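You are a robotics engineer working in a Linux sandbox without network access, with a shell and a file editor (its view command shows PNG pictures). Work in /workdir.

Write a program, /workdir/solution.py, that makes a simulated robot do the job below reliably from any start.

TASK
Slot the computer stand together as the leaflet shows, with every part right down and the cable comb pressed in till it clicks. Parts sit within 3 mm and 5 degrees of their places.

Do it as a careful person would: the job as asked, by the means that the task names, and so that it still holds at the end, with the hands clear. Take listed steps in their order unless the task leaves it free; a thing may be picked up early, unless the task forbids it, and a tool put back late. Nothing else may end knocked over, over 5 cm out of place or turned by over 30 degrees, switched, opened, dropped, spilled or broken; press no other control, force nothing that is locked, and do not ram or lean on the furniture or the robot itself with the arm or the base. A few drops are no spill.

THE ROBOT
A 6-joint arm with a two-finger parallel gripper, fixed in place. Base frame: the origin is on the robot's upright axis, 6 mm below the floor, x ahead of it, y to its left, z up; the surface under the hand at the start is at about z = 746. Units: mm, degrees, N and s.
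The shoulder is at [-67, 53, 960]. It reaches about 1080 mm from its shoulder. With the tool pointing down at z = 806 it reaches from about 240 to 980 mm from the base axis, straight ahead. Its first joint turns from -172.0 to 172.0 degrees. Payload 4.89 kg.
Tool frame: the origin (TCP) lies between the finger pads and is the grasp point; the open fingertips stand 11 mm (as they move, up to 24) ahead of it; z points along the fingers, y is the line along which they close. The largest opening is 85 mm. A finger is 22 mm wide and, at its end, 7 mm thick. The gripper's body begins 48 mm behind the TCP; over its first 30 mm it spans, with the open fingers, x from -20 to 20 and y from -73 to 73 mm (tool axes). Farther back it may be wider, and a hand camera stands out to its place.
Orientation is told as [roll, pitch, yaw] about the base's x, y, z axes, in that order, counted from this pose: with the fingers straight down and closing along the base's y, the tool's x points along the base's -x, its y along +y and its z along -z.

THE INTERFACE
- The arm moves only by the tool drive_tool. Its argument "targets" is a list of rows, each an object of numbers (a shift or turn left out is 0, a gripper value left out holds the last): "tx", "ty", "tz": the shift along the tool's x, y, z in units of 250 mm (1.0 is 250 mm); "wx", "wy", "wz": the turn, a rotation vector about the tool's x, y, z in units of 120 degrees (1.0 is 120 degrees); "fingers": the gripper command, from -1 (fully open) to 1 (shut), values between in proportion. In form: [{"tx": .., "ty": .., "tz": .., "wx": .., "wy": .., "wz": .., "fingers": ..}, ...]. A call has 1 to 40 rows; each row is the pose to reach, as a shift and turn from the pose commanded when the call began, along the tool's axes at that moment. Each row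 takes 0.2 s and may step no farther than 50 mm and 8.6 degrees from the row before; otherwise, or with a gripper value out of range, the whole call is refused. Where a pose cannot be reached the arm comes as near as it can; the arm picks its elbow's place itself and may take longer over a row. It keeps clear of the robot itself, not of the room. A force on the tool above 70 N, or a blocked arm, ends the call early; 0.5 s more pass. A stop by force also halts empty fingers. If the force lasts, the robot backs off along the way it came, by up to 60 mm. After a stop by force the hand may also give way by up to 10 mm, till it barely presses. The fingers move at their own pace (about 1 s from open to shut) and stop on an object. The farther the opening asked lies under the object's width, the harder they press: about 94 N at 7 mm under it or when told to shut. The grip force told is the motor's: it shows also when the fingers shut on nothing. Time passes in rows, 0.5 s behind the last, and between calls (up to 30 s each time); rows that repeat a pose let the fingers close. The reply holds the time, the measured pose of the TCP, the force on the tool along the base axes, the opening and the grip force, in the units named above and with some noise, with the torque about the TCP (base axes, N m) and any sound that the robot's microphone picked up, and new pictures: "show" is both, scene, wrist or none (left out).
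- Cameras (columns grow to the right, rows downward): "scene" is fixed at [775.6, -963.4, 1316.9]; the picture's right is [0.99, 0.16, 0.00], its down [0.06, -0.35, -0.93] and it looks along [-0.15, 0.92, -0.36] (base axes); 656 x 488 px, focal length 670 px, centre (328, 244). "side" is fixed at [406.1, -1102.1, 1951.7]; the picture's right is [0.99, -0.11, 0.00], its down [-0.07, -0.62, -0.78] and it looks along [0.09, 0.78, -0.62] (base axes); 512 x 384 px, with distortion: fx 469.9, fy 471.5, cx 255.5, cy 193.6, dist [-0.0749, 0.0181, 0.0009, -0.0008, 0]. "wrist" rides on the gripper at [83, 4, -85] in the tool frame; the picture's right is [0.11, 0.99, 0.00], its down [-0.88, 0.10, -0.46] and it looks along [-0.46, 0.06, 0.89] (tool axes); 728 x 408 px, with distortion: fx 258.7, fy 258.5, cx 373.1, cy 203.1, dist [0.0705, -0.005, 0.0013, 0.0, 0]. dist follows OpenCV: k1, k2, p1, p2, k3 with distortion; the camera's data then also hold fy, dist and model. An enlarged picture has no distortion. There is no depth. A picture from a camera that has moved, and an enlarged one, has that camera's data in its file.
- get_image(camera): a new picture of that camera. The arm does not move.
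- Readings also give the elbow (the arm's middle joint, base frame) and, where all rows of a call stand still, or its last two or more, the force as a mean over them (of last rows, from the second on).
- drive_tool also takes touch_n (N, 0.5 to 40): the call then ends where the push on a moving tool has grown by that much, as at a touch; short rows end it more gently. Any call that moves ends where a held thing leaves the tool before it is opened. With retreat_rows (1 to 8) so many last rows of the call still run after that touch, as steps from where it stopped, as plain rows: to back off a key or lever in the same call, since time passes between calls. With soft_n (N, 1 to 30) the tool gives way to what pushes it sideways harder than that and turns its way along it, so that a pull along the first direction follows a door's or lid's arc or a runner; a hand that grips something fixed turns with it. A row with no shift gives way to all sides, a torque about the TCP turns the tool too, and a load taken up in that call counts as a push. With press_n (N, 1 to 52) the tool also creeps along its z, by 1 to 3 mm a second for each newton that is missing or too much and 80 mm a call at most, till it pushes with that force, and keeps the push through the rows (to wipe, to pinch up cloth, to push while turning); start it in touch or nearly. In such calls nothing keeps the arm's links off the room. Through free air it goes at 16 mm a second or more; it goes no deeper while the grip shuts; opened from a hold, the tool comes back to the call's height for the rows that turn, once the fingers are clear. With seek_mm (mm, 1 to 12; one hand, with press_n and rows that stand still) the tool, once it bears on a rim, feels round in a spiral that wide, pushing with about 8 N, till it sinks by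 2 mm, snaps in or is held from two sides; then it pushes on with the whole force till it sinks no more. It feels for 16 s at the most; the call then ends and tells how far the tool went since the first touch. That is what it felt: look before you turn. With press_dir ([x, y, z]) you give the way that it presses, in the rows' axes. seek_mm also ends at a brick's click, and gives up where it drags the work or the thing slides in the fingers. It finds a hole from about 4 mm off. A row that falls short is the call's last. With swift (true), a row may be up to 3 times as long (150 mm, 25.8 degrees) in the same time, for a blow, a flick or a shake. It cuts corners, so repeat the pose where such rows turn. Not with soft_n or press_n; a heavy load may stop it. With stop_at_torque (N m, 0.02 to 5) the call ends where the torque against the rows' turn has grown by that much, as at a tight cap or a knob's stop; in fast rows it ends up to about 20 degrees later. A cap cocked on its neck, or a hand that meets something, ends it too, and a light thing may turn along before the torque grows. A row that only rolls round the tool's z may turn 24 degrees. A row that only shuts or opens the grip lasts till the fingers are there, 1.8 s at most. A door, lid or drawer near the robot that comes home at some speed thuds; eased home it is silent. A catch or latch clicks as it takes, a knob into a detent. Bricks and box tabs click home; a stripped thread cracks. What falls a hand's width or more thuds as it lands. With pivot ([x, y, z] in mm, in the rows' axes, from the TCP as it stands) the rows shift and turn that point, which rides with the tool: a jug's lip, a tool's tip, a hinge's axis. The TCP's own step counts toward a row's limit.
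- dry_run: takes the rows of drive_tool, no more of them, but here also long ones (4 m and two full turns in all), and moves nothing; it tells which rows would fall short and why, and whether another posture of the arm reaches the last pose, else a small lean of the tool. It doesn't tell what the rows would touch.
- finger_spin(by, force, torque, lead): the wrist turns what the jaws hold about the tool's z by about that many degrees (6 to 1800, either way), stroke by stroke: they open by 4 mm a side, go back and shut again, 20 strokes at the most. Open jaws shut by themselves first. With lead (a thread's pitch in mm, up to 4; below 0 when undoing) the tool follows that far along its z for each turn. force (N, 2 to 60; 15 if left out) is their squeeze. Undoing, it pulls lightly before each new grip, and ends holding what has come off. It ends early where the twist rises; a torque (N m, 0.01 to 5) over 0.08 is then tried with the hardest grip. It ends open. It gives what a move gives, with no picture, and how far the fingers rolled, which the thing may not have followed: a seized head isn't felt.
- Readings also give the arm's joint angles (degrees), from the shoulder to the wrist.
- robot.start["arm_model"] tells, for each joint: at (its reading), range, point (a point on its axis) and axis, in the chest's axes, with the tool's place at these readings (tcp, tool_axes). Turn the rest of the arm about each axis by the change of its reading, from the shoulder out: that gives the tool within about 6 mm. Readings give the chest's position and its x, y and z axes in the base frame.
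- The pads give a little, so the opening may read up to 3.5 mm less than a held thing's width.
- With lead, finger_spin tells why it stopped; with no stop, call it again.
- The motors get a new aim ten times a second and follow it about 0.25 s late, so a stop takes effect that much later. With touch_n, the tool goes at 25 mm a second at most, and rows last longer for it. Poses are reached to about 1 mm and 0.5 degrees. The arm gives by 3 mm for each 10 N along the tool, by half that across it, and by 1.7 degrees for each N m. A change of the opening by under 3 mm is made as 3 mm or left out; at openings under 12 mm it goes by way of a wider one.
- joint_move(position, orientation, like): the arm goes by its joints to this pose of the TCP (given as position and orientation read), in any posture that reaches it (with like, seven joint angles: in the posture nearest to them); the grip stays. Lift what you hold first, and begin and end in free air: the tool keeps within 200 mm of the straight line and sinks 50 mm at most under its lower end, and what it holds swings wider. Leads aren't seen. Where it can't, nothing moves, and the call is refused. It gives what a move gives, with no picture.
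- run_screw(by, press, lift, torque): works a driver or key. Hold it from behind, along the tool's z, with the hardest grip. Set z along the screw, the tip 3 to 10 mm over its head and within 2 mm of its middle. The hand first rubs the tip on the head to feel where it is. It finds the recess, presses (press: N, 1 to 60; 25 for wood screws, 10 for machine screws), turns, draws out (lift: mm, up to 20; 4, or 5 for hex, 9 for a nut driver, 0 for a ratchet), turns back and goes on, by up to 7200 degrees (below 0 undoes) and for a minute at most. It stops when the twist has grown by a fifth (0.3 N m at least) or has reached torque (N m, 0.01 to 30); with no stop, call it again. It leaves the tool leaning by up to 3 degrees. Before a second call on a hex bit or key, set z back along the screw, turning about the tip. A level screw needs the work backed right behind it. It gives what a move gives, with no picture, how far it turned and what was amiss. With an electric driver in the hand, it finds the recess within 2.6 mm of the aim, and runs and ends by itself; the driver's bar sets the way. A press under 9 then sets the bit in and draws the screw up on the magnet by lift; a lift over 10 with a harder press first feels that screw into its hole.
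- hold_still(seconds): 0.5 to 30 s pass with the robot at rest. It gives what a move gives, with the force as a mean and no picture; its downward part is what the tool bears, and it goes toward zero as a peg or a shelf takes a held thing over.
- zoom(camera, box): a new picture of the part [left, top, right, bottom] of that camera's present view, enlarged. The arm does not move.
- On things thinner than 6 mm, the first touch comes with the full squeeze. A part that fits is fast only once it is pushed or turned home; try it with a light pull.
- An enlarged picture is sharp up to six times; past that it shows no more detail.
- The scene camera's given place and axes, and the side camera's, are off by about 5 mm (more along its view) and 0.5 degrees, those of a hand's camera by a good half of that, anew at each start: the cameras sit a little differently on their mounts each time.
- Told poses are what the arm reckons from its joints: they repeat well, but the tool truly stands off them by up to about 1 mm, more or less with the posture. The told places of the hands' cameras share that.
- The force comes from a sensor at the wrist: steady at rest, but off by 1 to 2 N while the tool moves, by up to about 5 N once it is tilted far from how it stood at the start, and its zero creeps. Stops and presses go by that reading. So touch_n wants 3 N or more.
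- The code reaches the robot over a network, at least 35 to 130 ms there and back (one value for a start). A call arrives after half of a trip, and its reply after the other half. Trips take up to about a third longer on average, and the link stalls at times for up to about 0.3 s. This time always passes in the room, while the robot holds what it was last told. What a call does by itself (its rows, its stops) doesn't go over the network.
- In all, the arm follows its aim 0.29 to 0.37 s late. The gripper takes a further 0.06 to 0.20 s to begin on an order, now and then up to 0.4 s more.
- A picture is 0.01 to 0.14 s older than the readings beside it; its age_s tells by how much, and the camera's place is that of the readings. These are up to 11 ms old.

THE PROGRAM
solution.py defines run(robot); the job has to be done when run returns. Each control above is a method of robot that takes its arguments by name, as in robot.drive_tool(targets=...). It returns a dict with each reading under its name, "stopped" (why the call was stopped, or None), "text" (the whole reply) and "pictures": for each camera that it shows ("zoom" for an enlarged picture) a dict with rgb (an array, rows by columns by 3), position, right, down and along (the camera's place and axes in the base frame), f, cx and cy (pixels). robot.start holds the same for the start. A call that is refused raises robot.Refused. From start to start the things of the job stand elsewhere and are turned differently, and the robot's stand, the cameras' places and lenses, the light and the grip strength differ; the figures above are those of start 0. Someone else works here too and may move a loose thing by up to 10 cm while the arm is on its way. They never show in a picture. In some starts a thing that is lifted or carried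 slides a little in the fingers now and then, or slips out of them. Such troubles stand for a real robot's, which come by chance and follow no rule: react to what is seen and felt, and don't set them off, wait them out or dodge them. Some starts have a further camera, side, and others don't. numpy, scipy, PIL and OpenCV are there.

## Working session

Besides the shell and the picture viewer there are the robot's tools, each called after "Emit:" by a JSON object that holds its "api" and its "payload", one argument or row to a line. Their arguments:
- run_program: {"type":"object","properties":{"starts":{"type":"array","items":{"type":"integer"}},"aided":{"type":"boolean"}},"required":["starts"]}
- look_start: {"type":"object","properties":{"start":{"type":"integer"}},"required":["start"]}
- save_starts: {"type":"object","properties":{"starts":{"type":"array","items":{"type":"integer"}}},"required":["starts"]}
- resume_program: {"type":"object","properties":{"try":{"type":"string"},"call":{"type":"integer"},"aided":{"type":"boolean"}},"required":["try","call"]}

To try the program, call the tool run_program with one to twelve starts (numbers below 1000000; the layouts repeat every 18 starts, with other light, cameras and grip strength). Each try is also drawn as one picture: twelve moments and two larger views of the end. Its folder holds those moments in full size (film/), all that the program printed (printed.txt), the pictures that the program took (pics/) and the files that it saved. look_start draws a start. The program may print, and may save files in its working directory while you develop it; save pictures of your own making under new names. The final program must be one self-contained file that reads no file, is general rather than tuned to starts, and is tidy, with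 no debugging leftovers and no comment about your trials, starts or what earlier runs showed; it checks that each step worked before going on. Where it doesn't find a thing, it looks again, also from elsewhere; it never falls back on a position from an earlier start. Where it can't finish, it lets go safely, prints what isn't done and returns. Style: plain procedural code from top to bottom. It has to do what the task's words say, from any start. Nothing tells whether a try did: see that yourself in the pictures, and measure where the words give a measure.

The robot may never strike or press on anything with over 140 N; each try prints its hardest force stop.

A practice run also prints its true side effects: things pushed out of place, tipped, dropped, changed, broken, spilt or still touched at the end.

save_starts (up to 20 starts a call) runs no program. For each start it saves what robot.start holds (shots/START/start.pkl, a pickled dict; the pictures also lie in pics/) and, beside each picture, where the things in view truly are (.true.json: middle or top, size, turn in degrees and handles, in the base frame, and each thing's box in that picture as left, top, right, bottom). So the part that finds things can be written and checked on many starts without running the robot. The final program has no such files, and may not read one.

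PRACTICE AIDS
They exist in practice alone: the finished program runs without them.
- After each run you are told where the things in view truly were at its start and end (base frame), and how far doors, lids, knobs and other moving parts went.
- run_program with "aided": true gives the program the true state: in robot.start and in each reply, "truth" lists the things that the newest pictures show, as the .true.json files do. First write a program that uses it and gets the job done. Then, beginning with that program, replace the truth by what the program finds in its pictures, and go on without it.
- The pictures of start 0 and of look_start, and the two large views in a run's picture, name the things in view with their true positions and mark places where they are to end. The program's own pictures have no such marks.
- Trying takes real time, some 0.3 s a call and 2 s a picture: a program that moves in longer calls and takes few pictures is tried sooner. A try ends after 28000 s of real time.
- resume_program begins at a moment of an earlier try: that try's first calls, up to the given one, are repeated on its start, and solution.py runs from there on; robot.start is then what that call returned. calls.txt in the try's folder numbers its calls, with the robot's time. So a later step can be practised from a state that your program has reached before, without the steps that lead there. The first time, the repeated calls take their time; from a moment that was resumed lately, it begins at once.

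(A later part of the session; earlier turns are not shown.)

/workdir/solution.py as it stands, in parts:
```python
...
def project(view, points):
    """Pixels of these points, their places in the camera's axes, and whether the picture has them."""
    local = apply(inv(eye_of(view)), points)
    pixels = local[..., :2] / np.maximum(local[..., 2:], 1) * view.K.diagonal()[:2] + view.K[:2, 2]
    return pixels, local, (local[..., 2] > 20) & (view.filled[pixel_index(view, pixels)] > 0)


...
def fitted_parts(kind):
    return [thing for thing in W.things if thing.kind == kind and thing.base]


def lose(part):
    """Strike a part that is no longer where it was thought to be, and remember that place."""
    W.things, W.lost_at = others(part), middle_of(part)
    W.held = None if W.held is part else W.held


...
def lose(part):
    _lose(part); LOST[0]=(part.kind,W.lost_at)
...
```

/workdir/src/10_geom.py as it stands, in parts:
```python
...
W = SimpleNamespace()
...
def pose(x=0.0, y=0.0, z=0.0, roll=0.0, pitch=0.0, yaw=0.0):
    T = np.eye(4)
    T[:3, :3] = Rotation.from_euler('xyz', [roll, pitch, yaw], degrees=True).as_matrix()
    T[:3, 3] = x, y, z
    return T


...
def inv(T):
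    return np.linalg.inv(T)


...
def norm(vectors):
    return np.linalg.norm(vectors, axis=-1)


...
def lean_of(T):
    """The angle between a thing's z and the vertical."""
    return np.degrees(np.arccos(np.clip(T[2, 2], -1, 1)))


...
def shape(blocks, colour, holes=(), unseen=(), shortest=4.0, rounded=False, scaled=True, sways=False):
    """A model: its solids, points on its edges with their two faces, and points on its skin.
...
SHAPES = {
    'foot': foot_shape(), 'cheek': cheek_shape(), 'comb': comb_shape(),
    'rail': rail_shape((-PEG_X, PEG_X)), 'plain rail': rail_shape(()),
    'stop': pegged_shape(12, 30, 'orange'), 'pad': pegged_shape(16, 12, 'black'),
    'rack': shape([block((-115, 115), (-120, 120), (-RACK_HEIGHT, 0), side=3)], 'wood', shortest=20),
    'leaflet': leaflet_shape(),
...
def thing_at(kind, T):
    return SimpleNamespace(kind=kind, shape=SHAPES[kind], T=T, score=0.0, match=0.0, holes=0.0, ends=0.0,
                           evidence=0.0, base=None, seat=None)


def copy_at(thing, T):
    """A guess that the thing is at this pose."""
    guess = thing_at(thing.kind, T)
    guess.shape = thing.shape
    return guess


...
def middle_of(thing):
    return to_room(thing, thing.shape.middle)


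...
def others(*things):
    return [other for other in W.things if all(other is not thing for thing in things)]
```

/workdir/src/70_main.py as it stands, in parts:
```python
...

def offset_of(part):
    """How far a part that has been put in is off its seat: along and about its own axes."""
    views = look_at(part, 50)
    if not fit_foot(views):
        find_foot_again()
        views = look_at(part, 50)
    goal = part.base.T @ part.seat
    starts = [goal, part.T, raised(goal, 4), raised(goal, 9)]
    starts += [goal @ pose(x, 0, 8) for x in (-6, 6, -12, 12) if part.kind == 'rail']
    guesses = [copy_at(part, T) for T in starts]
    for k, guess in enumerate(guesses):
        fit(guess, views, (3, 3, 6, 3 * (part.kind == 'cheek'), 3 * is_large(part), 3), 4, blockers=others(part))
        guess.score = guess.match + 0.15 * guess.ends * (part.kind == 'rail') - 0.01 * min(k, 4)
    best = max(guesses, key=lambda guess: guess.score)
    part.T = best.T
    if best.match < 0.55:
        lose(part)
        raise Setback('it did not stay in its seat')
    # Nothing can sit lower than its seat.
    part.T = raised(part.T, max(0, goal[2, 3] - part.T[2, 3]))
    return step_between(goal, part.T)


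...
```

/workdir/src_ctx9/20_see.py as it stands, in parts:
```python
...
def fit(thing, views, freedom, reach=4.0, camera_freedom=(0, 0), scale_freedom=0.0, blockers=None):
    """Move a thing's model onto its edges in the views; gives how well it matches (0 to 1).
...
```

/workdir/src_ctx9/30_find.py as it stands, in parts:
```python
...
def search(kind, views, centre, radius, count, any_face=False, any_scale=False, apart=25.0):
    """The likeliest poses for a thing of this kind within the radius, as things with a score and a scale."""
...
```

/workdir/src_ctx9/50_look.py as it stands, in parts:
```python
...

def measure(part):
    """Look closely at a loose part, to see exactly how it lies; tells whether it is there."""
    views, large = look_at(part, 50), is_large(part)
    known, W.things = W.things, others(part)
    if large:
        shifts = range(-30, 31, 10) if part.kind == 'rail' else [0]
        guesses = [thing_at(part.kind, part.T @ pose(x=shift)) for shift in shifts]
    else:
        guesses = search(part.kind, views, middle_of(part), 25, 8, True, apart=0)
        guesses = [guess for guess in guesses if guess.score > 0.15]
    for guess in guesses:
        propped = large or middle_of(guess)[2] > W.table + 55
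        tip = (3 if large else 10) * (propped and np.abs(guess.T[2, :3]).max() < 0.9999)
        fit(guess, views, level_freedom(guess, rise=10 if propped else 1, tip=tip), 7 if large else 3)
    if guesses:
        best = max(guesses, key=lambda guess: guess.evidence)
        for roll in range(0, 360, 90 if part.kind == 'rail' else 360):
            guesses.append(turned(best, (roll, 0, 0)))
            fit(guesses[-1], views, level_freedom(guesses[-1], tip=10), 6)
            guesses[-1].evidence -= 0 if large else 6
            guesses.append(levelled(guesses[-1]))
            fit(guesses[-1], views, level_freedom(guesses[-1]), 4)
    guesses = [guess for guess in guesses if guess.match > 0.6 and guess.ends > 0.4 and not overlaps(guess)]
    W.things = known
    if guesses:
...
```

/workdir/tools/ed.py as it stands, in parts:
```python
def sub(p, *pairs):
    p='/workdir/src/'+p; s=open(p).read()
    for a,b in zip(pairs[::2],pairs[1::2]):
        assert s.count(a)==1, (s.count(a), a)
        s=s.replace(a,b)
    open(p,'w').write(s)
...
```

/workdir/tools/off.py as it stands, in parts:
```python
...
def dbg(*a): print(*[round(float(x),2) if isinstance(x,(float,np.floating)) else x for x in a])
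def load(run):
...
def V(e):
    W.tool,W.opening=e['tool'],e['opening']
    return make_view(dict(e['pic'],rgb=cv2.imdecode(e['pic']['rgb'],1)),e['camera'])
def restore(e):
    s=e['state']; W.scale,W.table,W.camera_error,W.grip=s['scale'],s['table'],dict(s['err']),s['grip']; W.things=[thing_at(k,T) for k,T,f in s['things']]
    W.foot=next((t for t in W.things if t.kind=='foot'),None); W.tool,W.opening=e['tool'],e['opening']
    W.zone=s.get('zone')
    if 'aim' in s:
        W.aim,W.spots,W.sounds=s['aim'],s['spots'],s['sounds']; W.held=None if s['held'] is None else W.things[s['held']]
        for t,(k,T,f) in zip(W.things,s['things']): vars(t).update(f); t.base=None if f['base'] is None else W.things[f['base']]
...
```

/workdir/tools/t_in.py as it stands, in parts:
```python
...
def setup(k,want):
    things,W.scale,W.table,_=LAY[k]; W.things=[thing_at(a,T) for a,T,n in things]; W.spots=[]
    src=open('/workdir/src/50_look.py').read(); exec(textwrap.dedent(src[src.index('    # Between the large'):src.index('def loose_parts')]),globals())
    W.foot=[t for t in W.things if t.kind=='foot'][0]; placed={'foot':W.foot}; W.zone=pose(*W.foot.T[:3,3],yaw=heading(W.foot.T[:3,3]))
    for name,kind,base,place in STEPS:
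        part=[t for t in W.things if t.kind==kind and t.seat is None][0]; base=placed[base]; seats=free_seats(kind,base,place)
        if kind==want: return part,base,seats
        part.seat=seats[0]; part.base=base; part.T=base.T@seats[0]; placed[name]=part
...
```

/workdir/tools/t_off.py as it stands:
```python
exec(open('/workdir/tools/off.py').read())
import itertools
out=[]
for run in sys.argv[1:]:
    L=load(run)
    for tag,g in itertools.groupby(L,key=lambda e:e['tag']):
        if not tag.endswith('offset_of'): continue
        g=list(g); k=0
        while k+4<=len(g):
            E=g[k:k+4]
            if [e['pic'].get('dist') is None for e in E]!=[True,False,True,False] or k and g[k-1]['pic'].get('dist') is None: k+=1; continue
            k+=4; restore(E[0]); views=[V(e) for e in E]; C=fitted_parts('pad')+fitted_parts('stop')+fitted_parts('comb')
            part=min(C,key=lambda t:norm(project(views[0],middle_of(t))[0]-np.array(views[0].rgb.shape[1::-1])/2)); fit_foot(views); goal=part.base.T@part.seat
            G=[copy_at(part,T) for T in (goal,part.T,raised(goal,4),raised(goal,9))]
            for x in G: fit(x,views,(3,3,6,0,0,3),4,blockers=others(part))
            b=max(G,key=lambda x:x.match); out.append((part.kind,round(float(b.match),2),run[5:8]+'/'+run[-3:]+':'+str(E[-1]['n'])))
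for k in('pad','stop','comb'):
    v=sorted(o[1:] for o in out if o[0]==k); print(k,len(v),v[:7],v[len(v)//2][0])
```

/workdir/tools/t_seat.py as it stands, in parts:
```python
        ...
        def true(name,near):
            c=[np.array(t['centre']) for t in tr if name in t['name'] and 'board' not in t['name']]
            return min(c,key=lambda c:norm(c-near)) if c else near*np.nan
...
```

View /workdir/v/a.png

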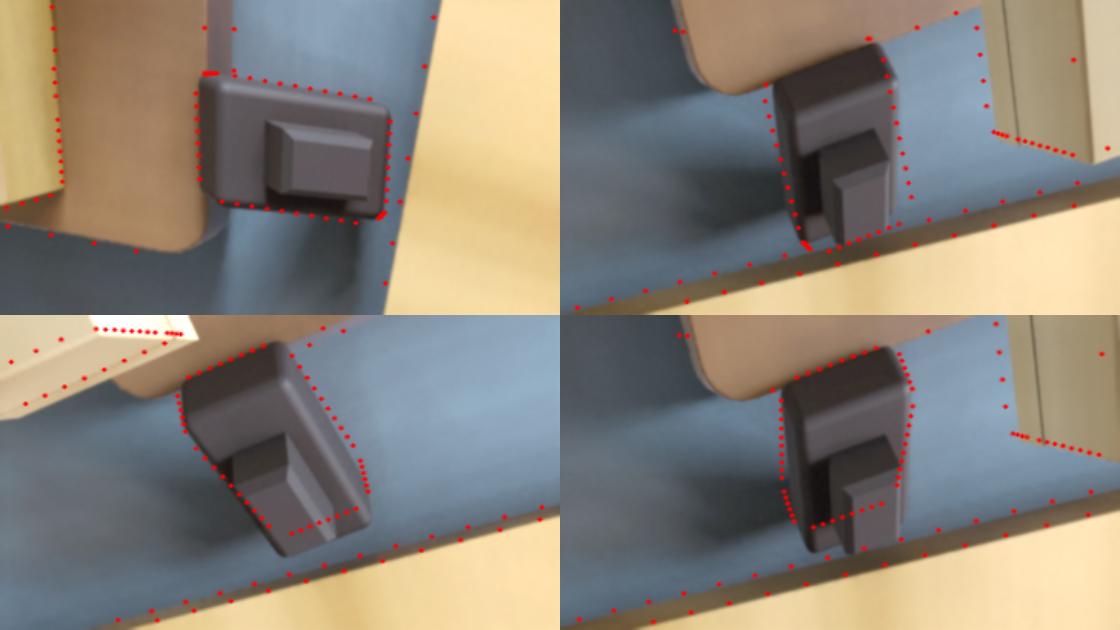

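```bash
cd /workdir && python3 - <<'E'
exec(open('tools/ed.py').read())
sub('50_look.py','''def measure(part):''','''def tipped(part, views, rolls, pitches, blockers):
    """Fits of a small part that begin with its body where it is, but tipped by these angles."""
    body = pose(*part.shape.hulls[0].points.mean(0) * W.scale)
    guesses = [copy_at(part, part.T @ body @ pose(roll=roll, pitch=pitch) @ inv(body))
               for roll, pitch in product(rolls, pitches)]
    for guess in guesses:
        for reach in (5, 2):
            fit(guess, views, np.repeat([5, 15], 3), reach, blockers=blockers)
        guess.evidence -= 6
    return guesses


def measure(part):''',
"""    if guesses:
        best = max(guesses, key=lambda guess: guess.evidence)
        for roll""","""    # A small part that matches badly may lean on something.
    best = max(guesses, key=lambda guess: guess.evidence, default=None)
    if best and not large and best.match < 0.85:
        guesses += tipped(best, views, range(0, 360, 30), range(-50, 51, 25), W.things)
    if guesses:
        best = max(guesses, key=lambda guess: guess.evidence)
        for roll""")
E
cat > tools/t_meas.py <<'E'
exec(open('/workdir/tools/off.py').read())
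tot=[0,0]
for run in sys.argv[1:]:
    M=[m for l in open(run+'/dbg.txt') if (m:=re.search(r'^(\d+) +measure (pad|stop|comb)\((\d+),(\d+),(\d+) l(\d+) .* m([\d.]+) true([+-]\d+)([+-]\d+)([+-]\d+)\) -> True',l)) and float(m[7])<0.85]
    if not M: continue
    L=load(run)
    for m in M[:7]:
        n=int(m[1]); E=[e for e in L if n-4<e['n']<=n and e['tag'].endswith('measure')]; restore(E[-1]); views=[V(e) for e in E]
        c=np.array([int(x) for x in m.groups()[2:5]]); old=np.array([int(x) for x in m.groups()[7:]]); part=thing_at(m[2],pose(*c-SHAPES[m[2]].middle))
        W.things=[t for t in W.things if t.kind!=m[2] or t.base or norm(middle_of(t)-c)>25]; look_at=lambda *a:views; t0=time.time(); ok=measure(part); e=norm(middle_of(part)-c-old); tot[0]+=1
        if norm(old)>4 or e>4 or abs(lean_of(part.T)-int(m[6]))>2 or not ok: print(f'{run[5:8]}/{run[-3:]}:{n} {m[2]} l{m[6]} m{m[7]} e{norm(old):.0f} -> {ok:d} l{lean_of(part.T):.0f} m{part.match:.2f} e{e:.0f} {time.time()-t0:.0f}s',flush=True)
print('cases',tot[0])
E
export OMP_NUM_THREADS=1 OPENBLAS_NUM_THREADS=1; (timeout 570 python3 tools/t_meas.py runs/062* runs/060* runs/058*151 > v/a.txt 2>&1 & timeout 570 python3 tools/t_meas.py runs/057* runs/058*14? > v/b.txt 2>&1; wait); cat v/a.txt v/b.txt
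```

```text
062/171:793 pad l0 m0.67 e10 -> 1 l146 m0.88 e2 3s
062/171:797 pad l50 m0.61 e13 -> 1 l145 m0.87 e2 3s
060/161:370 stop l180 m0.70 e10 -> 1 l0 m0.90 e1 3s
060/163:463 stop l0 m0.80 e5 -> 1 l0 m0.75 e1 3s
060/166:469 pad l180 m0.84 e0 -> 0 l0 m0.00 e0 0s
058/151:740 pad l0 m0.61 e11 -> 1 l92 m0.67 e18 3s
058/151:754 pad l3 m0.62 e11 -> 1 l54 m0.68 e20 3s
058/151:792 pad l0 m0.68 e7 -> 1 l90 m0.82 e2 3s
cases 37
cases 30
```

```bash
cd /workdir && python3 - <<'E'
s=open('tools/t_off.py').read()
s=s.replace("out.append((part.kind,round(float(b.match),2)","u=tipped(b,views,[180],[0],others(part))[0]; out.append((part.kind,round(float(b.evidence-u.evidence),1)")
open('tools/t_off2.py','w').write(s)
E
export OMP_NUM_THREADS=1 OPENBLAS_NUM_THREADS=1; (timeout 560 python3 tools/t_off2.py runs/062* runs/060*16[0-3] > v/a.txt 2>&1 & timeout 560 python3 tools/t_off2.py runs/057*1[23]? runs/057*14[0-2] > v/b.txt 2>&1; wait); grep -hv ^comb v/a.txt v/b.txt
```

```text
pad 29 [(-7.8, '062/171:853'), (10.9, '062/171:1026'), (34.0, '062/171:1246'), (50.5, '062/171:1376'), (54.7, '062/170:788'), (59.5, '062/171:1240'), (65.4, '062/214:496')] 71.5
stop 30 [(12.2, '062/173:767'), (39.4, '062/173:761'), (42.3, '062/171:725'), (45.1, '062/170:760'), (51.8, '062/170:645'), (56.2, '060/162:379'), (57.2, '062/170:613')] 64.9
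pad 26 [(63.4, '057/138:673'), (63.9, '057/140:590'), (64.2, '057/136:477'), (65.3, '057/128:639'), (68.4, '057/140:624'), (69.2, '057/134:600'), (70.9, '057/139:576')] 77.9
stop 29 [(39.9, '057/142:404'), (44.8, '057/128:539'), (44.8, '057/136:367'), (46.6, '057/136:390'), (47.1, '057/128:497'), (49.4, '057/134:492'), (50.0, '057/141:404')] 67.7
```

```bash
cd /workdir && sed -i 's/round(float(b.evidence-u.evidence),1)/round(float(b.match-u.match),2),round(float(u.match),2)/; s/v\[:7\]/v[:5]/' tools/t_off2.py; export OMP_NUM_THREADS=1 OPENBLAS_NUM_THREADS=1; (timeout 560 python3 tools/t_off2.py runs/062* runs/060*16[0-3] > v/a.txt 2>&1 & timeout 560 python3 tools/t_off2.py runs/057*1[23]? runs/057*14[0-2] > v/b.txt 2>&1; wait); grep -hv ^comb v/a.txt v/b.txt
```

```text
pad 29 [(0.0, 0.53, '062/171:1246'), (0.01, 0.8, '062/171:1026'), (0.05, 0.84, '062/171:853'), (0.19, 0.55, '060/163:610'), (0.19, 0.66, '062/171:1240')] 0.25
stop 30 [(0.09, 0.74, '062/173:767'), (0.11, 0.59, '060/162:379'), (0.13, 0.57, '060/162:412'), (0.13, 0.58, '060/161:484'), (0.14, 0.58, '062/171:1364')] 0.21
pad 26 [(0.2, 0.57, '057/139:576'), (0.2, 0.63, '057/128:639'), (0.21, 0.66, '057/138:673'), (0.22, 0.54, '057/137:487'), (0.22, 0.68, '057/140:590')] 0.25
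stop 29 [(0.07, 0.67, '057/142:404'), (0.16, 0.56, '057/134:460'), (0.16, 0.64, '057/140:505'), (0.17, 0.6, '057/128:571'), (0.17, 0.68, '057/141:383')] 0.2
```

```bash
cd /workdir && python3 - <<'E'
exec(open('tools/ed.py').read())
sub('70_main.py','''def offset_of(part):''','''def is_upside_down(part, views):
    """Whether a stop or pad shows its peg on top; its outline alone does not tell."""
    upset, = tipped(part, views, [180], [0], [thing for thing in W.things if thing.kind != part.kind])
    return upset.match > part.match - 0.1 and upset.evidence > part.evidence - 25


def offset_of(part):''',
"""    if best.match < 0.55:
        lose(part)""","""    if best.match < 0.55 or part.base.kind == 'rail' and is_upside_down(best, views):
        lose(part)""")
E
cat > tools/t_off3.py <<'E'
exec(open('/workdir/tools/off.py').read())
L=load('runs/062_start171')
for n in (672,725,757,853,1020,1026,1327,1370):
    E=[e for e in L if e['n']<=n][-4:]; restore(E[0]); views=[V(e) for e in E]; look_at=lambda *a:views
    part=min(fitted_parts('pad')+fitted_parts('stop'),key=lambda t:norm(project(views[0],middle_of(t))[0]-np.array(views[0].rgb.shape[1::-1])/2))
    try: print(n,part.kind,offset_of(part).round(1))
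    except Setback as e: print(n,part.kind,e)
E
python3 tools/t_off3.py; sh tools/final.sh && grep -nE "dbg|truth|INJECT|LIFTED|pickle|[^_]open\(" solution.py; awk 'length>118{print FNR": "length}' solution.py; cp solution.py dev/solution_063.py
```

```text
672 stop [-0.  -0.5 -0.   0.   0.  -0.3]
725 stop [-0.  -0.3 -0.   0.   0.  -0.4]
757 pad [ 0.8 -0.2  0.2 -0.   0.   0. ]
853 pad it did not stay in its seat
1020 pad [-1.2 -0.1  0.  -0.   0.  -0.1]
1026 pad it did not stay in its seat
1327 pad [ 1.2 -0.1  0.  -0.  -0.  -0.8]
1370 stop [ 0.6  0.3 -0.   0.  -0.   0.3]
1993 solution.py
```

Emit:
{"api": "run_program", "payload": {
  "starts": [301,302,303,304,305,306,307,308,309,310,311,313],
  "aided": false
}}

```text
start 301: the program ran to its end; ended at 799 s after 551 calls; force stops 0; side effects: none; picture: runs/063_start301/film.png
truly, at the start (base frame, mm): stand foot middle [613.0, 393.0, 746.0], turned -32.0 degrees; side cheek middle [341.0, 666.0, 804.0], turned -40.0 degrees; side cheek middle [382.0, 632.0, 804.0], turned -40.0 degrees; slotted rail middle [730.0, 75.0, 757.0], turned 35.0 degrees; plain rail middle [693.0, 160.0, 757.0], turned -137.0 degrees; slotted rail middle [766.0, 40.0, 757.0], turned -148.0 degrees; front stop middle [343.0, 782.0, 758.0], turned 106.0 degrees; front stop middle [473.0, 557.0, 764.0], turned 140.0 degrees; rest pad middle [464.0, 293.0, 748.0], turned -86.0 degrees; rest pad middle [423.0, 598.0, 755.0], turned 138.0 degrees; cable comb middle [448.0, 417.0, 747.0], turned 146.0 degrees; cheek rack middle [411.0, 609.0, 745.0], turned -40.0 degrees
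truly, at the end (base frame, mm): stand foot middle [613.0, 393.0, 746.0], turned -32.0 degrees; side cheek middle [699.0, 340.0, 805.0], turned -32.0 degrees; side cheek middle [527.0, 446.0, 805.0], turned -32.0 degrees; slotted rail middle [575.0, 331.0, 801.0], turned 148.0 degrees; plain rail middle [613.0, 393.0, 826.0], turned 148.0 degrees; slotted rail middle [651.0, 455.0, 851.0], turned 148.0 degrees; front stop middle [525.0, 362.0, 825.0], turned -32.0 degrees; front stop middle [625.0, 300.0, 825.0], turned 148.0 degrees; rest pad middle [700.0, 424.0, 865.0], turned 148.0 degrees; rest pad middle [601.0, 486.0, 865.0], turned 148.0 degrees; cable comb middle [594.0, 361.0, 758.0], turned 148.0 degrees; cheek rack middle [411.0, 608.0, 745.0], turned -40.0 degrees; computer stand leaflet middle [822.0, 568.0, 869.0], turned -56.0 degrees
Setback at the second stop: it slipped out of the fingers.
The stand is together.

start 302: the program ran to its end; ended at 966 s after 697 calls; force stops 0; side effects: none; picture: runs/063_start302/film.png
truly, at the start (base frame, mm): stand foot middle [470.0, 475.0, 750.0], turned -36.0 degrees; side cheek middle [100.0, 623.0, 809.0], turned -36.0 degrees; side cheek middle [143.0, 591.0, 809.0], turned -36.0 degrees; slotted rail middle [692.0, 229.0, 762.0], turned -134.0 degrees; plain rail middle [755.0, 180.0, 762.0], turned -122.0 degrees; slotted rail middle [654.0, 262.0, 762.0], turned -128.0 degrees; front stop middle [236.0, 384.0, 763.0], turned 164.0 degrees; front stop middle [239.0, 522.0, 769.0], turned 144.0 degrees; rest pad middle [272.0, 683.0, 753.0], turned -145.0 degrees; rest pad middle [187.0, 560.0, 759.0], turned 144.0 degrees; cable comb middle [543.0, 588.0, 751.0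], turned 146.0 degrees; cheek rack middle [174.0, 569.0, 750.0], turned -36.0 degrees
truly, at the end (base frame, mm): stand foot middle [470.0, 475.0, 750.0], turned -36.0 degrees; side cheek middle [553.0, 416.0, 810.0], turned -36.0 degrees; side cheek middle [388.0, 535.0, 810.0], turned -36.0 degrees; slotted rail middle [513.0, 535.0, 856.0], turned 144.0 degrees; plain rail middle [471.0, 475.0, 831.0], turned 144.0 degrees; slotted rail middle [428.0, 416.0, 806.0], turned -36.0 degrees; front stop middle [380.0, 451.0, 830.0], turned 144.0 degrees; front stop middle [476.0, 382.0, 830.0], turned -36.0 degrees; rest pad middle [561.0, 500.0, 870.0], turned 144.0 degrees; rest pad middle [466.0, 569.0, 870.0], turned -36.0 degrees; cable comb middle [448.0, 445.0, 763.0], turned 144.0 degrees; computer stand leaflet middle [658.0, 671.0, 874.0], turned -41.0 degrees; cheek rack middle [174.0, 569.0, 750.0], turned -36.0 degrees
The stand is together.

start 303: the program ran to its end; ended at 780 s after 559 calls; force stops 0; side effects: none; picture: runs/063_start303/film.png
truly, at the start (base frame, mm): stand foot middle [688.0, 379.0, 749.0], turned -43.0 degrees; side cheek middle [392.0, 641.0, 808.0], turned -44.0 degrees; side cheek middle [431.0, 603.0, 808.0], turned -44.0 degrees; slotted rail middle [816.0, 120.0, 761.0], turned 44.0 degrees; plain rail middle [787.0, 165.0, 761.0], turned -140.0 degrees; slotted rail middle [871.0, 113.0, 761.0], turned -137.0 degrees; front stop middle [494.0, 337.0, 761.0], turned 109.0 degrees; front stop middle [517.0, 521.0, 768.0], turned 136.0 degrees; rest pad middle [517.0, 274.0, 752.0], turned 153.0 degrees; rest pad middle [470.0, 566.0, 758.0], turned -45.0 degrees; cable comb middle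 [591.0, 372.0, 769.0], turned -119.0 degrees; cheek rack middle [458.0, 577.0, 748.0], turned -44.0 degrees
truly, at the end (base frame, mm): stand foot middle [688.0, 379.0, 749.0], turned -43.0 degrees; side cheek middle [763.0, 309.0, 809.0], turned -43.0 degrees; side cheek middle [613.0, 449.0, 809.0], turned -43.0 degrees; slotted rail middle [638.0, 326.0, 805.0], turned 137.0 degrees; plain rail middle [688.0, 379.0, 830.0], turned 137.0 degrees; slotted rail middle [738.0, 433.0, 855.0], turned 137.0 degrees; front stop middle [681.0, 285.0, 829.0], turned -43.0 degrees; front stop middle [595.0, 366.0, 829.0], turned 137.0 degrees; rest pad middle [781.0, 392.0, 869.0], turned 137.0 degrees; rest pad middle [695.0, 473.0, 869.0], turned -43.0 degrees; cable comb middle [662.0, 351.0, 761.0], turned 137.0 degrees; cheek rack middle [458.0, 577.0, 748.0], turned -44.0 degrees
Setback at the rear rail: it has moved.
The stand is together.

start 304: the program ran to its end; ended at 875 s after 596 calls; force stops 0; side effects: none; picture: runs/063_start304/film.png
truly, at the start (base frame, mm): stand foot middle [598.0, 379.0, 740.0], turned -53.0 degrees; side cheek middle [373.0, 692.0, 796.0], turned -75.0 degrees; side cheek middle [386.0, 643.0, 796.0], turned -75.0 degrees; slotted rail middle [725.0, 116.0, 751.0], turned -125.0 degrees; plain rail middle [772.0, 98.0, 751.0], turned -122.0 degrees; slotted rail middle [656.0, 145.0, 751.0], turned -139.0 degrees; front stop middle [329.0, 783.0, 751.0], turned 111.0 degrees; front stop middle [414.0, 535.0, 757.0], turned 105.0 degrees; rest pad middle [401.0, 399.0, 742.0], turned -120.0 degrees; rest pad middle [399.0, 594.0, 748.0], turned 105.0 degrees; cable comb middle [472.0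, 609.0, 757.0], turned 130.0 degrees; rail board middle [717.0, 116.0, 735.0], turned -40.0 degrees
truly, at the end (base frame, mm): stand foot middle [601.0, 380.0, 740.0], turned -53.0 degrees; side cheek middle [658.0, 303.0, 797.0], turned -53.0 degrees; side cheek middle [543.0, 457.0, 797.0], turned -53.0 degrees; slotted rail middle [656.0, 421.0, 840.0], turned 127.0 degrees; plain rail middle [601.0, 380.0, 816.0], turned 127.0 degrees; slotted rail middle [546.0, 339.0, 793.0], turned 127.0 degrees; front stop middle [513.0, 383.0, 815.0], turned -53.0 degrees; front stop middle [579.0, 294.0, 815.0], turned -53.0 degrees; rest pad middle [689.0, 377.0, 853.0], turned 127.0 degrees; rest pad middle [623.0, 466.0, 853.0], turned -53.0 degrees; cable comb middle [572.0, 358.0, 751.0], turned -53.0 degrees; computer stand leaflet middle [833.0, 511.0, 864.0], turned -59.0 degrees; cheek rack middle [395.0, 608.0, 739.0], turned -75.0 degrees; rail board middle [717.0, 116.0, 735.0], turned -40.0 degrees
The stand is together.

start 305: the program ran to its end; ended at 708 s after 504 calls; force stops 0; side effects: none; picture: runs/063_start305/film.png
truly, at the start (base frame, mm): stand foot middle [572.0, 509.0, 756.0], turned 73.0 degrees; side cheek middle [338.0, 805.0, 808.0], turned -39.0 degrees; side cheek middle [375.0, 776.0, 808.0], turned -39.0 degrees; slotted rail middle [741.0, 249.0, 767.0], turned 37.0 degrees; plain rail middle [687.0, 326.0, 767.0], turned -149.0 degrees; slotted rail middle [777.0, 212.0, 767.0], turned -146.0 degrees; front stop middle [538.0, 684.0, 766.0], turned -149.0 degrees; front stop middle [455.0, 710.0, 772.0], turned 141.0 degrees; rest pad middle [316.0, 562.0, 758.0], turned 166.0 degrees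; rest pad middle [411.0, 746.0, 764.0], turned 141.0 degrees; cable comb middle [517.0, 575.0, 773.0], turned 38.0 degrees; rail board middle [734.0, 269.0, 752.0], turned -58.0 degrees
truly, at the end (base frame, mm): stand foot middle [572.0, 509.0, 756.0], turned 73.0 degrees; side cheek middle [546.0, 424.0, 808.0], turned 73.0 degrees; side cheek middle [598.0, 594.0, 809.0], turned 73.0 degrees; slotted rail middle [633.0, 491.0, 805.0], turned -107.0 degrees; plain rail middle [572.0, 509.0, 827.0], turned -107.0 degrees; slotted rail middle [511.0, 527.0, 848.0], turned -107.0 degrees; front stop middle [618.0, 441.0, 826.0], turned -107.0 degrees; front stop middle [648.0, 540.0, 826.0], turned -107.0 degrees; rest pad middle [526.0, 577.0, 861.0], turned -107.0 degrees; rest pad middle [496.0, 478.0, 861.0], turned 73.0 degrees; cable comb middle [603.0, 500.0, 767.0], turned 73.0 degrees; cheek rack middle [400.0, 755.0, 755.0], turned -39.0 degrees
The stand is together.

start 306: the program ran to its end; ended at 838 s after 587 calls; force stops 0; side effects: none; picture: runs/063_start306/film.png
truly, at the start (base frame, mm): stand foot middle [674.0, 251.0, 755.0], turned -63.0 degrees; side cheek middle [429.0, 586.0, 813.0], turned -52.0 degrees; side cheek middle [461.0, 545.0, 813.0], turned -52.0 degrees; slotted rail middle [827.0, 33.0, 767.0], turned -140.0 degrees; plain rail middle [800.0, 88.0, 767.0], turned 39.0 degrees; slotted rail middle [881.0, -13.0, 767.0], turned -125.0 degrees; front stop middle [688.0, 537.0, 767.0], turned -115.0 degrees; front stop middle [533.0, 453.0, 773.0], turned -55.0 degrees; rest pad middle [371.0, 397.0, 757.0], turned -7.0 degrees; rest pad middle [494.0, 503.0, 764.0], turned 128.0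 degrees; cable comb middle [705.0, 360.0, 774.0], turned 121.0 degrees; cheek rack middle [484.0, 515.0, 754.0], turned -52.0 degrees
truly, at the end (base frame, mm): stand foot middle [675.0, 252.0, 755.0], turned -63.0 degrees; side cheek middle [720.0, 163.0, 814.0], turned -63.0 degrees; side cheek middle [629.0, 341.0, 814.0], turned -63.0 degrees; slotted rail middle [611.0, 219.0, 810.0], turned 117.0 degrees; plain rail middle [675.0, 252.0, 834.0], turned -63.0 degrees; slotted rail middle [739.0, 285.0, 859.0], turned 117.0 degrees; front stop middle [584.0, 271.0, 833.0], turned -63.0 degrees; front stop middle [637.0, 168.0, 833.0], turned -63.0 degrees; rest pad middle [712.0, 336.0, 872.0], turned -63.0 degrees; rest pad middle [765.0, 233.0, 872.0], turned 117.0 degrees; cable comb middle [642.0, 235.0, 767.0], turned 117.0 degrees; cheek rack middle [484.0, 515.0, 754.0], turned -52.0 degrees; computer stand leaflet middle [919.0, 397.0, 878.0], turned -52.0 degrees
Setback at the cable comb: it slipped out of the fingers.
Setback at the rear rail: it slipped out of the fingers.
The stand is together.

start 307: the program ran to its end; ended at 721 s after 520 calls; force stops 0; side effects: none; picture: runs/063_start307/film.png
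truly, at the start (base frame, mm): stand foot middle [603.0, 426.0, 739.0], turned -73.0 degrees; side cheek middle [380.0, 729.0, 794.0], turned -68.0 degrees; side cheek middle [399.0, 683.0, 794.0], turned -68.0 degrees; slotted rail middle [794.0, 148.0, 750.0], turned -152.0 degrees; plain rail middle [754.0, 208.0, 750.0], turned -157.0 degrees; slotted rail middle [758.0, 261.0, 750.0], turned 18.0 degrees; front stop middle [408.0, 401.0, 751.0], turned -12.0 degrees; front stop middle [440.0, 581.0, 757.0], turned 112.0 degrees; rest pad middle [577.0, 803.0, 742.0], turned -123.0 degrees; rest pad middle [418.0, 637.0, 748.0], turned 112.0 degrees; cable comb middle [609.0, 595.0, 741.0], turned -99.0 degrees
truly, at the end (base frame, mm): stand foot middle [603.0, 426.0, 739.0], turned -73.0 degrees; side cheek middle [576.0, 517.0, 795.0], turned -73.0 degrees; side cheek middle [631.0, 336.0, 795.0], turned -73.0 degrees; slotted rail middle [669.0, 447.0, 838.0], turned -73.0 degrees; plain rail middle [604.0, 427.0, 815.0], turned -73.0 degrees; slotted rail middle [539.0, 407.0, 792.0], turned 107.0 degrees; front stop middle [523.0, 460.0, 814.0], turned 107.0 degrees; front stop middle [555.0, 355.0, 814.0], turned 107.0 degrees; rest pad middle [685.0, 394.0, 851.0], turned -73.0 degrees; rest pad middle [653.0, 499.0, 851.0], turned 107.0 degrees; cable comb middle [570.0, 416.0, 751.0], turned -73.0 degrees; rail board middle [775.0, 211.0, 735.0], turned -65.0 degrees
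The stand is together.

start 308: the program ran to its end; ended at 952 s after 630 calls; force stops 0; side effects: none; picture: runs/063_start308/film.png
truly, at the start (base frame, mm): stand foot middle [592.0, 427.0, 753.0], turned 138.0 degrees; side cheek middle [277.0, 668.0, 805.0], turned -43.0 degrees; side cheek middle [311.0, 636.0, 805.0], turned -43.0 degrees; slotted rail middle [790.0, 156.0, 764.0], turned -134.0 degrees; plain rail middle [686.0, 247.0, 764.0], turned 46.0 degrees; slotted rail middle [725.0, 206.0, 764.0], turned -143.0 degrees; front stop middle [418.0, 330.0, 764.0], turned 106.0 degrees; front stop middle [387.0, 566.0, 770.0], turned 137.0 degrees; rest pad middle [141.0, 647.0, 756.0], turned -146.0 degrees; rest pad middle [346.0, 604.0, 761.0], turned 137.0 degrees; cable comb middle [403.0, 419.0, 755.0], turned 98.0 degrees; rail board middle [732.0, 213.0, 749.0], turned -41.0 degrees
truly, at the end (base frame, mm): stand foot middle [591.0, 426.0, 753.0], turned 138.0 degrees; side cheek middle [525.0, 486.0, 806.0], turned 138.0 degrees; side cheek middle [657.0, 367.0, 806.0], turned 138.0 degrees; slotted rail middle [548.0, 379.0, 846.0], turned 138.0 degrees; plain rail middle [591.0, 426.0, 824.0], turned -42.0 degrees; slotted rail middle [634.0, 474.0, 803.0], turned 138.0 degrees; front stop middle [672.0, 440.0, 823.0], turned -42.0 degrees; front stop middle [595.0, 509.0, 823.0], turned -42.0 degrees; rest pad middle [510.0, 414.0, 858.0], turned 138.0 degrees; rest pad middle [586.0, 345.0, 858.0], turned -42.0 degrees; cable comb middle [613.0, 451.0, 764.0], turned -42.0 degrees; computer stand leaflet middle [735.0, 635.0, 878.0], turned -40.0 degrees; cheek rack middle [335.0, 613.0, 753.0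], turned -43.0 degrees; rail board middle [732.0, 213.0, 749.0], turned -41.0 degrees
Setback at the second cheek: it slipped out of the fingers.
Setback at the rear rail: it slipped out of the fingers.
The stand is together.

start 309: the program ran to its end; ended at 1033 s after 693 calls; force stops 0; side effects: none; picture: runs/063_start309/film.png
truly, at the start (base frame, mm): stand foot middle [546.0, 414.0, 742.0], turned -48.0 degrees; side cheek middle [228.0, 664.0, 797.0], turned -43.0 degrees; side cheek middle [264.0, 631.0, 797.0], turned -43.0 degrees; slotted rail middle [703.0, 215.0, 754.0], turned -145.0 degrees; plain rail middle [652.0, 244.0, 754.0], turned -146.0 degrees; slotted rail middle [744.0, 145.0, 754.0], turned -142.0 degrees; front stop middle [455.0, 752.0, 753.0], turned -5.0 degrees; front stop middle [344.0, 556.0, 759.0], turned 137.0 degrees; rest pad middle [325.0, 345.0, 745.0], turned 159.0 degrees; rest pad middle [301.0, 597.0, 750.0], turned 137.0 degrees; cable comb middle [360.0, 459.0, 744.0], turned 38.0 degrees; cheek rack middle [290.0, 607.0, 742.0], turned -43.0 degrees
truly, at the end (base frame, mm): stand foot middle [546.0, 414.0, 742.0], turned -48.0 degrees; side cheek middle [609.0, 344.0, 798.0], turned -48.0 degrees; side cheek middle [484.0, 485.0, 798.0], turned -48.0 degrees; slotted rail middle [496.0, 369.0, 794.0], turned 132.0 degrees; plain rail middle [546.0, 414.0, 817.0], turned 132.0 degrees; slotted rail middle [597.0, 459.0, 840.0], turned 132.0 degrees; front stop middle [460.0, 410.0, 816.0], turned -48.0 degrees; front stop middle [532.0, 329.0, 816.0], turned -48.0 degrees; rest pad middle [633.0, 418.0, 853.0], turned 132.0 degrees; rest pad middle [561.0, 500.0,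 853.0], turned -48.0 degrees; cable comb middle [520.0, 391.0, 754.0], turned -48.0 degrees; computer stand leaflet middle [724.0, 629.0, 866.0], turned -49.0 degrees; cheek rack middle [290.0, 607.0, 742.0], turned -43.0 degrees; rail board middle [700.0, 205.0, 738.0], turned -47.0 degrees
Setback at the cable comb: it slipped out of the fingers.
Setback at the front rail: it slipped out of the fingers.
The stand is together.

start 310: the program ran to its end; ended at 777 s after 523 calls; force stops 0; side effects: none; picture: runs/063_start310/film.png
truly, at the start (base frame, mm): stand foot middle [638.0, 378.0, 755.0], turned -72.0 degrees; side cheek middle [351.0, 603.0, 807.0], turned -46.0 degrees; side cheek middle [385.0, 569.0, 807.0], turned -46.0 degrees; slotted rail middle [815.0, 136.0, 766.0], turned -120.0 degrees; plain rail middle [777.0, 160.0, 766.0], turned 66.0 degrees; slotted rail middle [854.0, 95.0, 766.0], turned 54.0 degrees; front stop middle [476.0, 313.0, 766.0], turned -17.0 degrees; front stop middle [458.0, 494.0, 771.0], turned 134.0 degrees; rest pad middle [627.0, 658.0, 757.0], turned 123.0 degrees; rest pad middle [418.0, 535.0, 763.0], turned 134.0 degrees; cable comb middle [703.0, 454.0, 772.0], turned 1.0 degrees; cheek rack middle [408.0, 545.0, 754.0], turned -46.0 degrees
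truly, at the end (base frame, mm): stand foot middle [638.0, 378.0, 755.0], turned -72.0 degrees; side cheek middle [610.0, 464.0, 808.0], turned -72.0 degrees; side cheek middle [667.0, 292.0, 808.0], turned -72.0 degrees; slotted rail middle [577.0, 358.0, 805.0], turned -72.0 degrees; plain rail middle [638.0, 378.0, 827.0], turned -72.0 degrees; slotted rail middle [699.0, 398.0, 849.0], turned 108.0 degrees; front stop middle [560.0, 407.0, 826.0], turned 108.0 degrees; front stop middle [593.0, 308.0, 826.0], turned 108.0 degrees; rest pad middle [716.0, 349.0, 861.0], turned -72.0 degrees; rest pad middle [683.0, 448.0, 861.0], turned -72.0 degrees; cable comb middle [606.0, 367.0, 766.0], turned 108.0 degrees; cheek rack middle [408.0, 545.0, 754.0], turned -46.0 degrees; rail board middle [815.0, 136.0, 750.0], turned -36.0 degrees
The stand is together.

start 311: the program ran to its end; ended at 804 s after 590 calls; force stops 0; side effects: none; picture: runs/063_start311/film.png
truly, at the start (base frame, mm): stand foot middle [650.0, 234.0, 751.0], turned -149.0 degrees; side cheek middle [510.0, 591.0, 809.0], turned -75.0 degrees; side cheek middle [523.0, 540.0, 809.0], turned -75.0 degrees; slotted rail middle [781.0, 15.0, 763.0], turned -133.0 degrees; plain rail middle [736.0, 68.0, 763.0], turned 44.0 degrees; slotted rail middle [831.0, -29.0, 763.0], turned 37.0 degrees; front stop middle [544.0, 673.0, 763.0], turned -163.0 degrees; front stop middle [552.0, 429.0, 769.0], turned 105.0 degrees; rest pad middle [336.0, 558.0, 754.0], turned 79.0 degrees; rest pad middle [536.0, 490.0, 760.0], turned -79.0 degrees; cable comb middle [795.0, 346.0, 753.0], turned 83.0 degrees; cheek rack middle [532.0, 505.0, 750.0], turned -75.0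 degrees; door lever middle [-78.0, 648.0, 1023.0], turned to -0.0 degrees (shut 0.0, open 40.0)
truly, at the end (base frame, mm): stand foot middle [651.0, 234.0, 751.0], turned -149.0 degrees; side cheek middle [736.0, 285.0, 810.0], turned -149.0 degrees; side cheek middle [566.0, 183.0, 810.0], turned -149.0 degrees; slotted rail middle [615.0, 295.0, 806.0], turned -149.0 degrees; plain rail middle [651.0, 234.0, 830.0], turned 31.0 degrees; slotted rail middle [688.0, 173.0, 854.0], turned 31.0 degrees; front stop middle [565.0, 265.0, 829.0], turned -149.0 degrees; front stop middle [664.0, 324.0, 829.0], turned 31.0 degrees; rest pad middle [638.0, 144.0, 868.0], turned 31.0 degrees; rest pad middle [737.0, 203.0, 868.0], turned -149.0 degrees; cable comb middle [632.0, 265.0, 763.0], turned 31.0 degrees; rail board middle [798.0, 0.0, 746.0], turned -45.0 degrees
truly, parts that move: door lever turns from 0 (shut) to 40 (open) degrees: -0 at the start, -0 to -0 on the way, -0 at the end
Setback at the first cheek: it slipped out of the fingers.
Setback at the rear rail: it has moved.
The stand is together.

start 313: the program ran to its end; ended at 724 s after 524 calls; force stops 0; side effects: none; picture: runs/063_start313/film.png
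truly, at the start (base frame, mm): stand foot middle [643.0, 401.0, 751.0], turned -61.0 degrees; side cheek middle [443.0, 722.0, 810.0], turned -64.0 degrees; side cheek middle [467.0, 674.0, 810.0], turned -64.0 degrees; slotted rail middle [824.0, 163.0, 763.0], turned 31.0 degrees; plain rail middle [835.0, 123.0, 763.0], turned -152.0 degrees; slotted rail middle [789.0, 202.0, 763.0], turned -147.0 degrees; front stop middle [368.0, 782.0, 763.0], turned 35.0 degrees; front stop middle [518.0, 568.0, 770.0], turned 116.0 degrees; rest pad middle [282.0, 726.0, 754.0], turned -79.0 degrees; rest pad middle [490.0, 626.0, 760.0], turned 116.0 degrees; cable comb middle [606.0, 603.0, 770.0], turned -152.0 degrees; door lever middle [-133.0, 805.0, 1023.0], turned to -0.0 degrees (shut 0.0, open 40.0)
truly, at the end (base frame, mm): stand foot middle [643.0, 401.0, 751.0], turned -61.0 degrees; side cheek middle [693.0, 313.0, 811.0], turned -60.0 degrees; side cheek middle [593.0, 490.0, 811.0], turned -60.0 degrees; slotted rail middle [706.0, 438.0, 857.0], turned -60.0 degrees; plain rail middle [643.0, 401.0, 832.0], turned -61.0 degrees; slotted rail middle [580.0, 365.0, 807.0], turned -61.0 degrees; front stop middle [551.0, 417.0, 831.0], turned -60.0 degrees; front stop middle [609.0, 314.0, 831.0], turned -60.0 degrees; rest pad middle [677.0, 489.0, 871.0], turned 120.0 degrees; rest pad middle [735.0, 387.0, 871.0], turned -60.0 degrees; cable comb middle [610.0, 383.0, 764.0], turned 119.0 degrees; cheek rack middle [483.0, 640.0, 751.0], turned -64.0 degrees
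truly, parts that move: door lever turns from 0 (shut) to 40 (open) degrees: -0 at the start, -0 to -0 on the way, -0 at the end
The stand is together.
```

```bash
cd /workdir && cmp solution.py dev/solution_063.py && echo same && python3 -m py_compile solution.py && echo compiles && wc -l solution.py && grep -n -i -E "truth|open\(|imwrite|pickle|np\.save|np\.load|debug" solution.py | head; ls runs | tail -15; ls runs/063_start309; cat tools/endcheck.py | head -80
```

```text
same
compiles
1993 solution.py
1444:def is_open(points, obstacles, gap):
1473:                chosen += [spot] if is_open(skin + shift + spot, others(part), 2) else []
062_start171
062_start173
062_start214
063_start301
063_start302
063_start303
063_start304
063_start305
063_start306
063_start307
063_start308
063_start309
063_start310
063_start311
063_start313
calls.txt
film
film.png
pics
printed.txt
solution.py
# rows: start, foot(x y z yaw), then cheek cheek rail plain rail stop stop pad pad comb as x y z yaw
import sys, numpy as np
from scipy.optimize import least_squares
kinds='cheek cheek rail plain rail stop stop pad pad comb'.split()
goals={'comb':[(0,-35,12.0)],'cheek':[(x,0,56.2) for x in(-95,95)],'rail':[(0,y,75.7+.342*y) for y in(-68,68)],'plain':[(0,0,75.7)],'stop':[(x,-68,74.5) for x in(-55,55)],'pad':[(x,68,112) for x in(-55,55)]}
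for l in sys.stdin:
    v=np.array(l.replace(',',' ').split(),float)
    if not len(v): continue
    f=v[1:5]; P=v[5:].reshape(10,4); s=np.linalg.norm(P[0,:2]-P[1,:2])/190
    a=np.radians(f[3]); R=np.array([[np.cos(a),-np.sin(a),0],[np.sin(a),np.cos(a),0],[0,0,1]])
    D=np.array([min(((p[:3]-f[:3])@R-s*np.array(g) for g in goals[k]),key=np.linalg.norm) for k,p in zip(kinds,P)])
    n=np.linalg.norm(D,axis=1); t=np.abs((P[:,3]-f[3]+90)%180-90)
    print(int(v[0]),f's{s:.3f} worst {n.max():.1f} ({kinds[n.argmax()]}) dz {D[:,2].min():.1f}..{D[:,2].max():.1f} turn {t.max():.0f}')
```

```bash
cd /workdir && for d in runs/063_*; do echo "== $d"; cat $d/printed.txt; done
```

```text
== runs/063_start301
Setback at the second stop: it slipped out of the fingers.
The stand is together.
== runs/063_start302
The stand is together.
== runs/063_start303
Setback at the rear rail: it has moved.
The stand is together.
== runs/063_start304
The stand is together.
== runs/063_start305
The stand is together.
== runs/063_start306
Setback at the cable comb: it slipped out of the fingers.
Setback at the rear rail: it slipped out of the fingers.
The stand is together.
== runs/063_start307
The stand is together.
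== runs/063_start308
Setback at the second cheek: it slipped out of the fingers.
Setback at the rear rail: it slipped out of the fingers.
The stand is together.
== runs/063_start309
Setback at the cable comb: it slipped out of the fingers.
Setback at the front rail: it slipped out of the fingers.
The stand is together.
== runs/063_start310
The stand is together.
== runs/063_start311
Setback at the first cheek: it slipped out of the fingers.
Setback at the rear rail: it has moved.
The stand is together.
== runs/063_start313
The stand is together.
```

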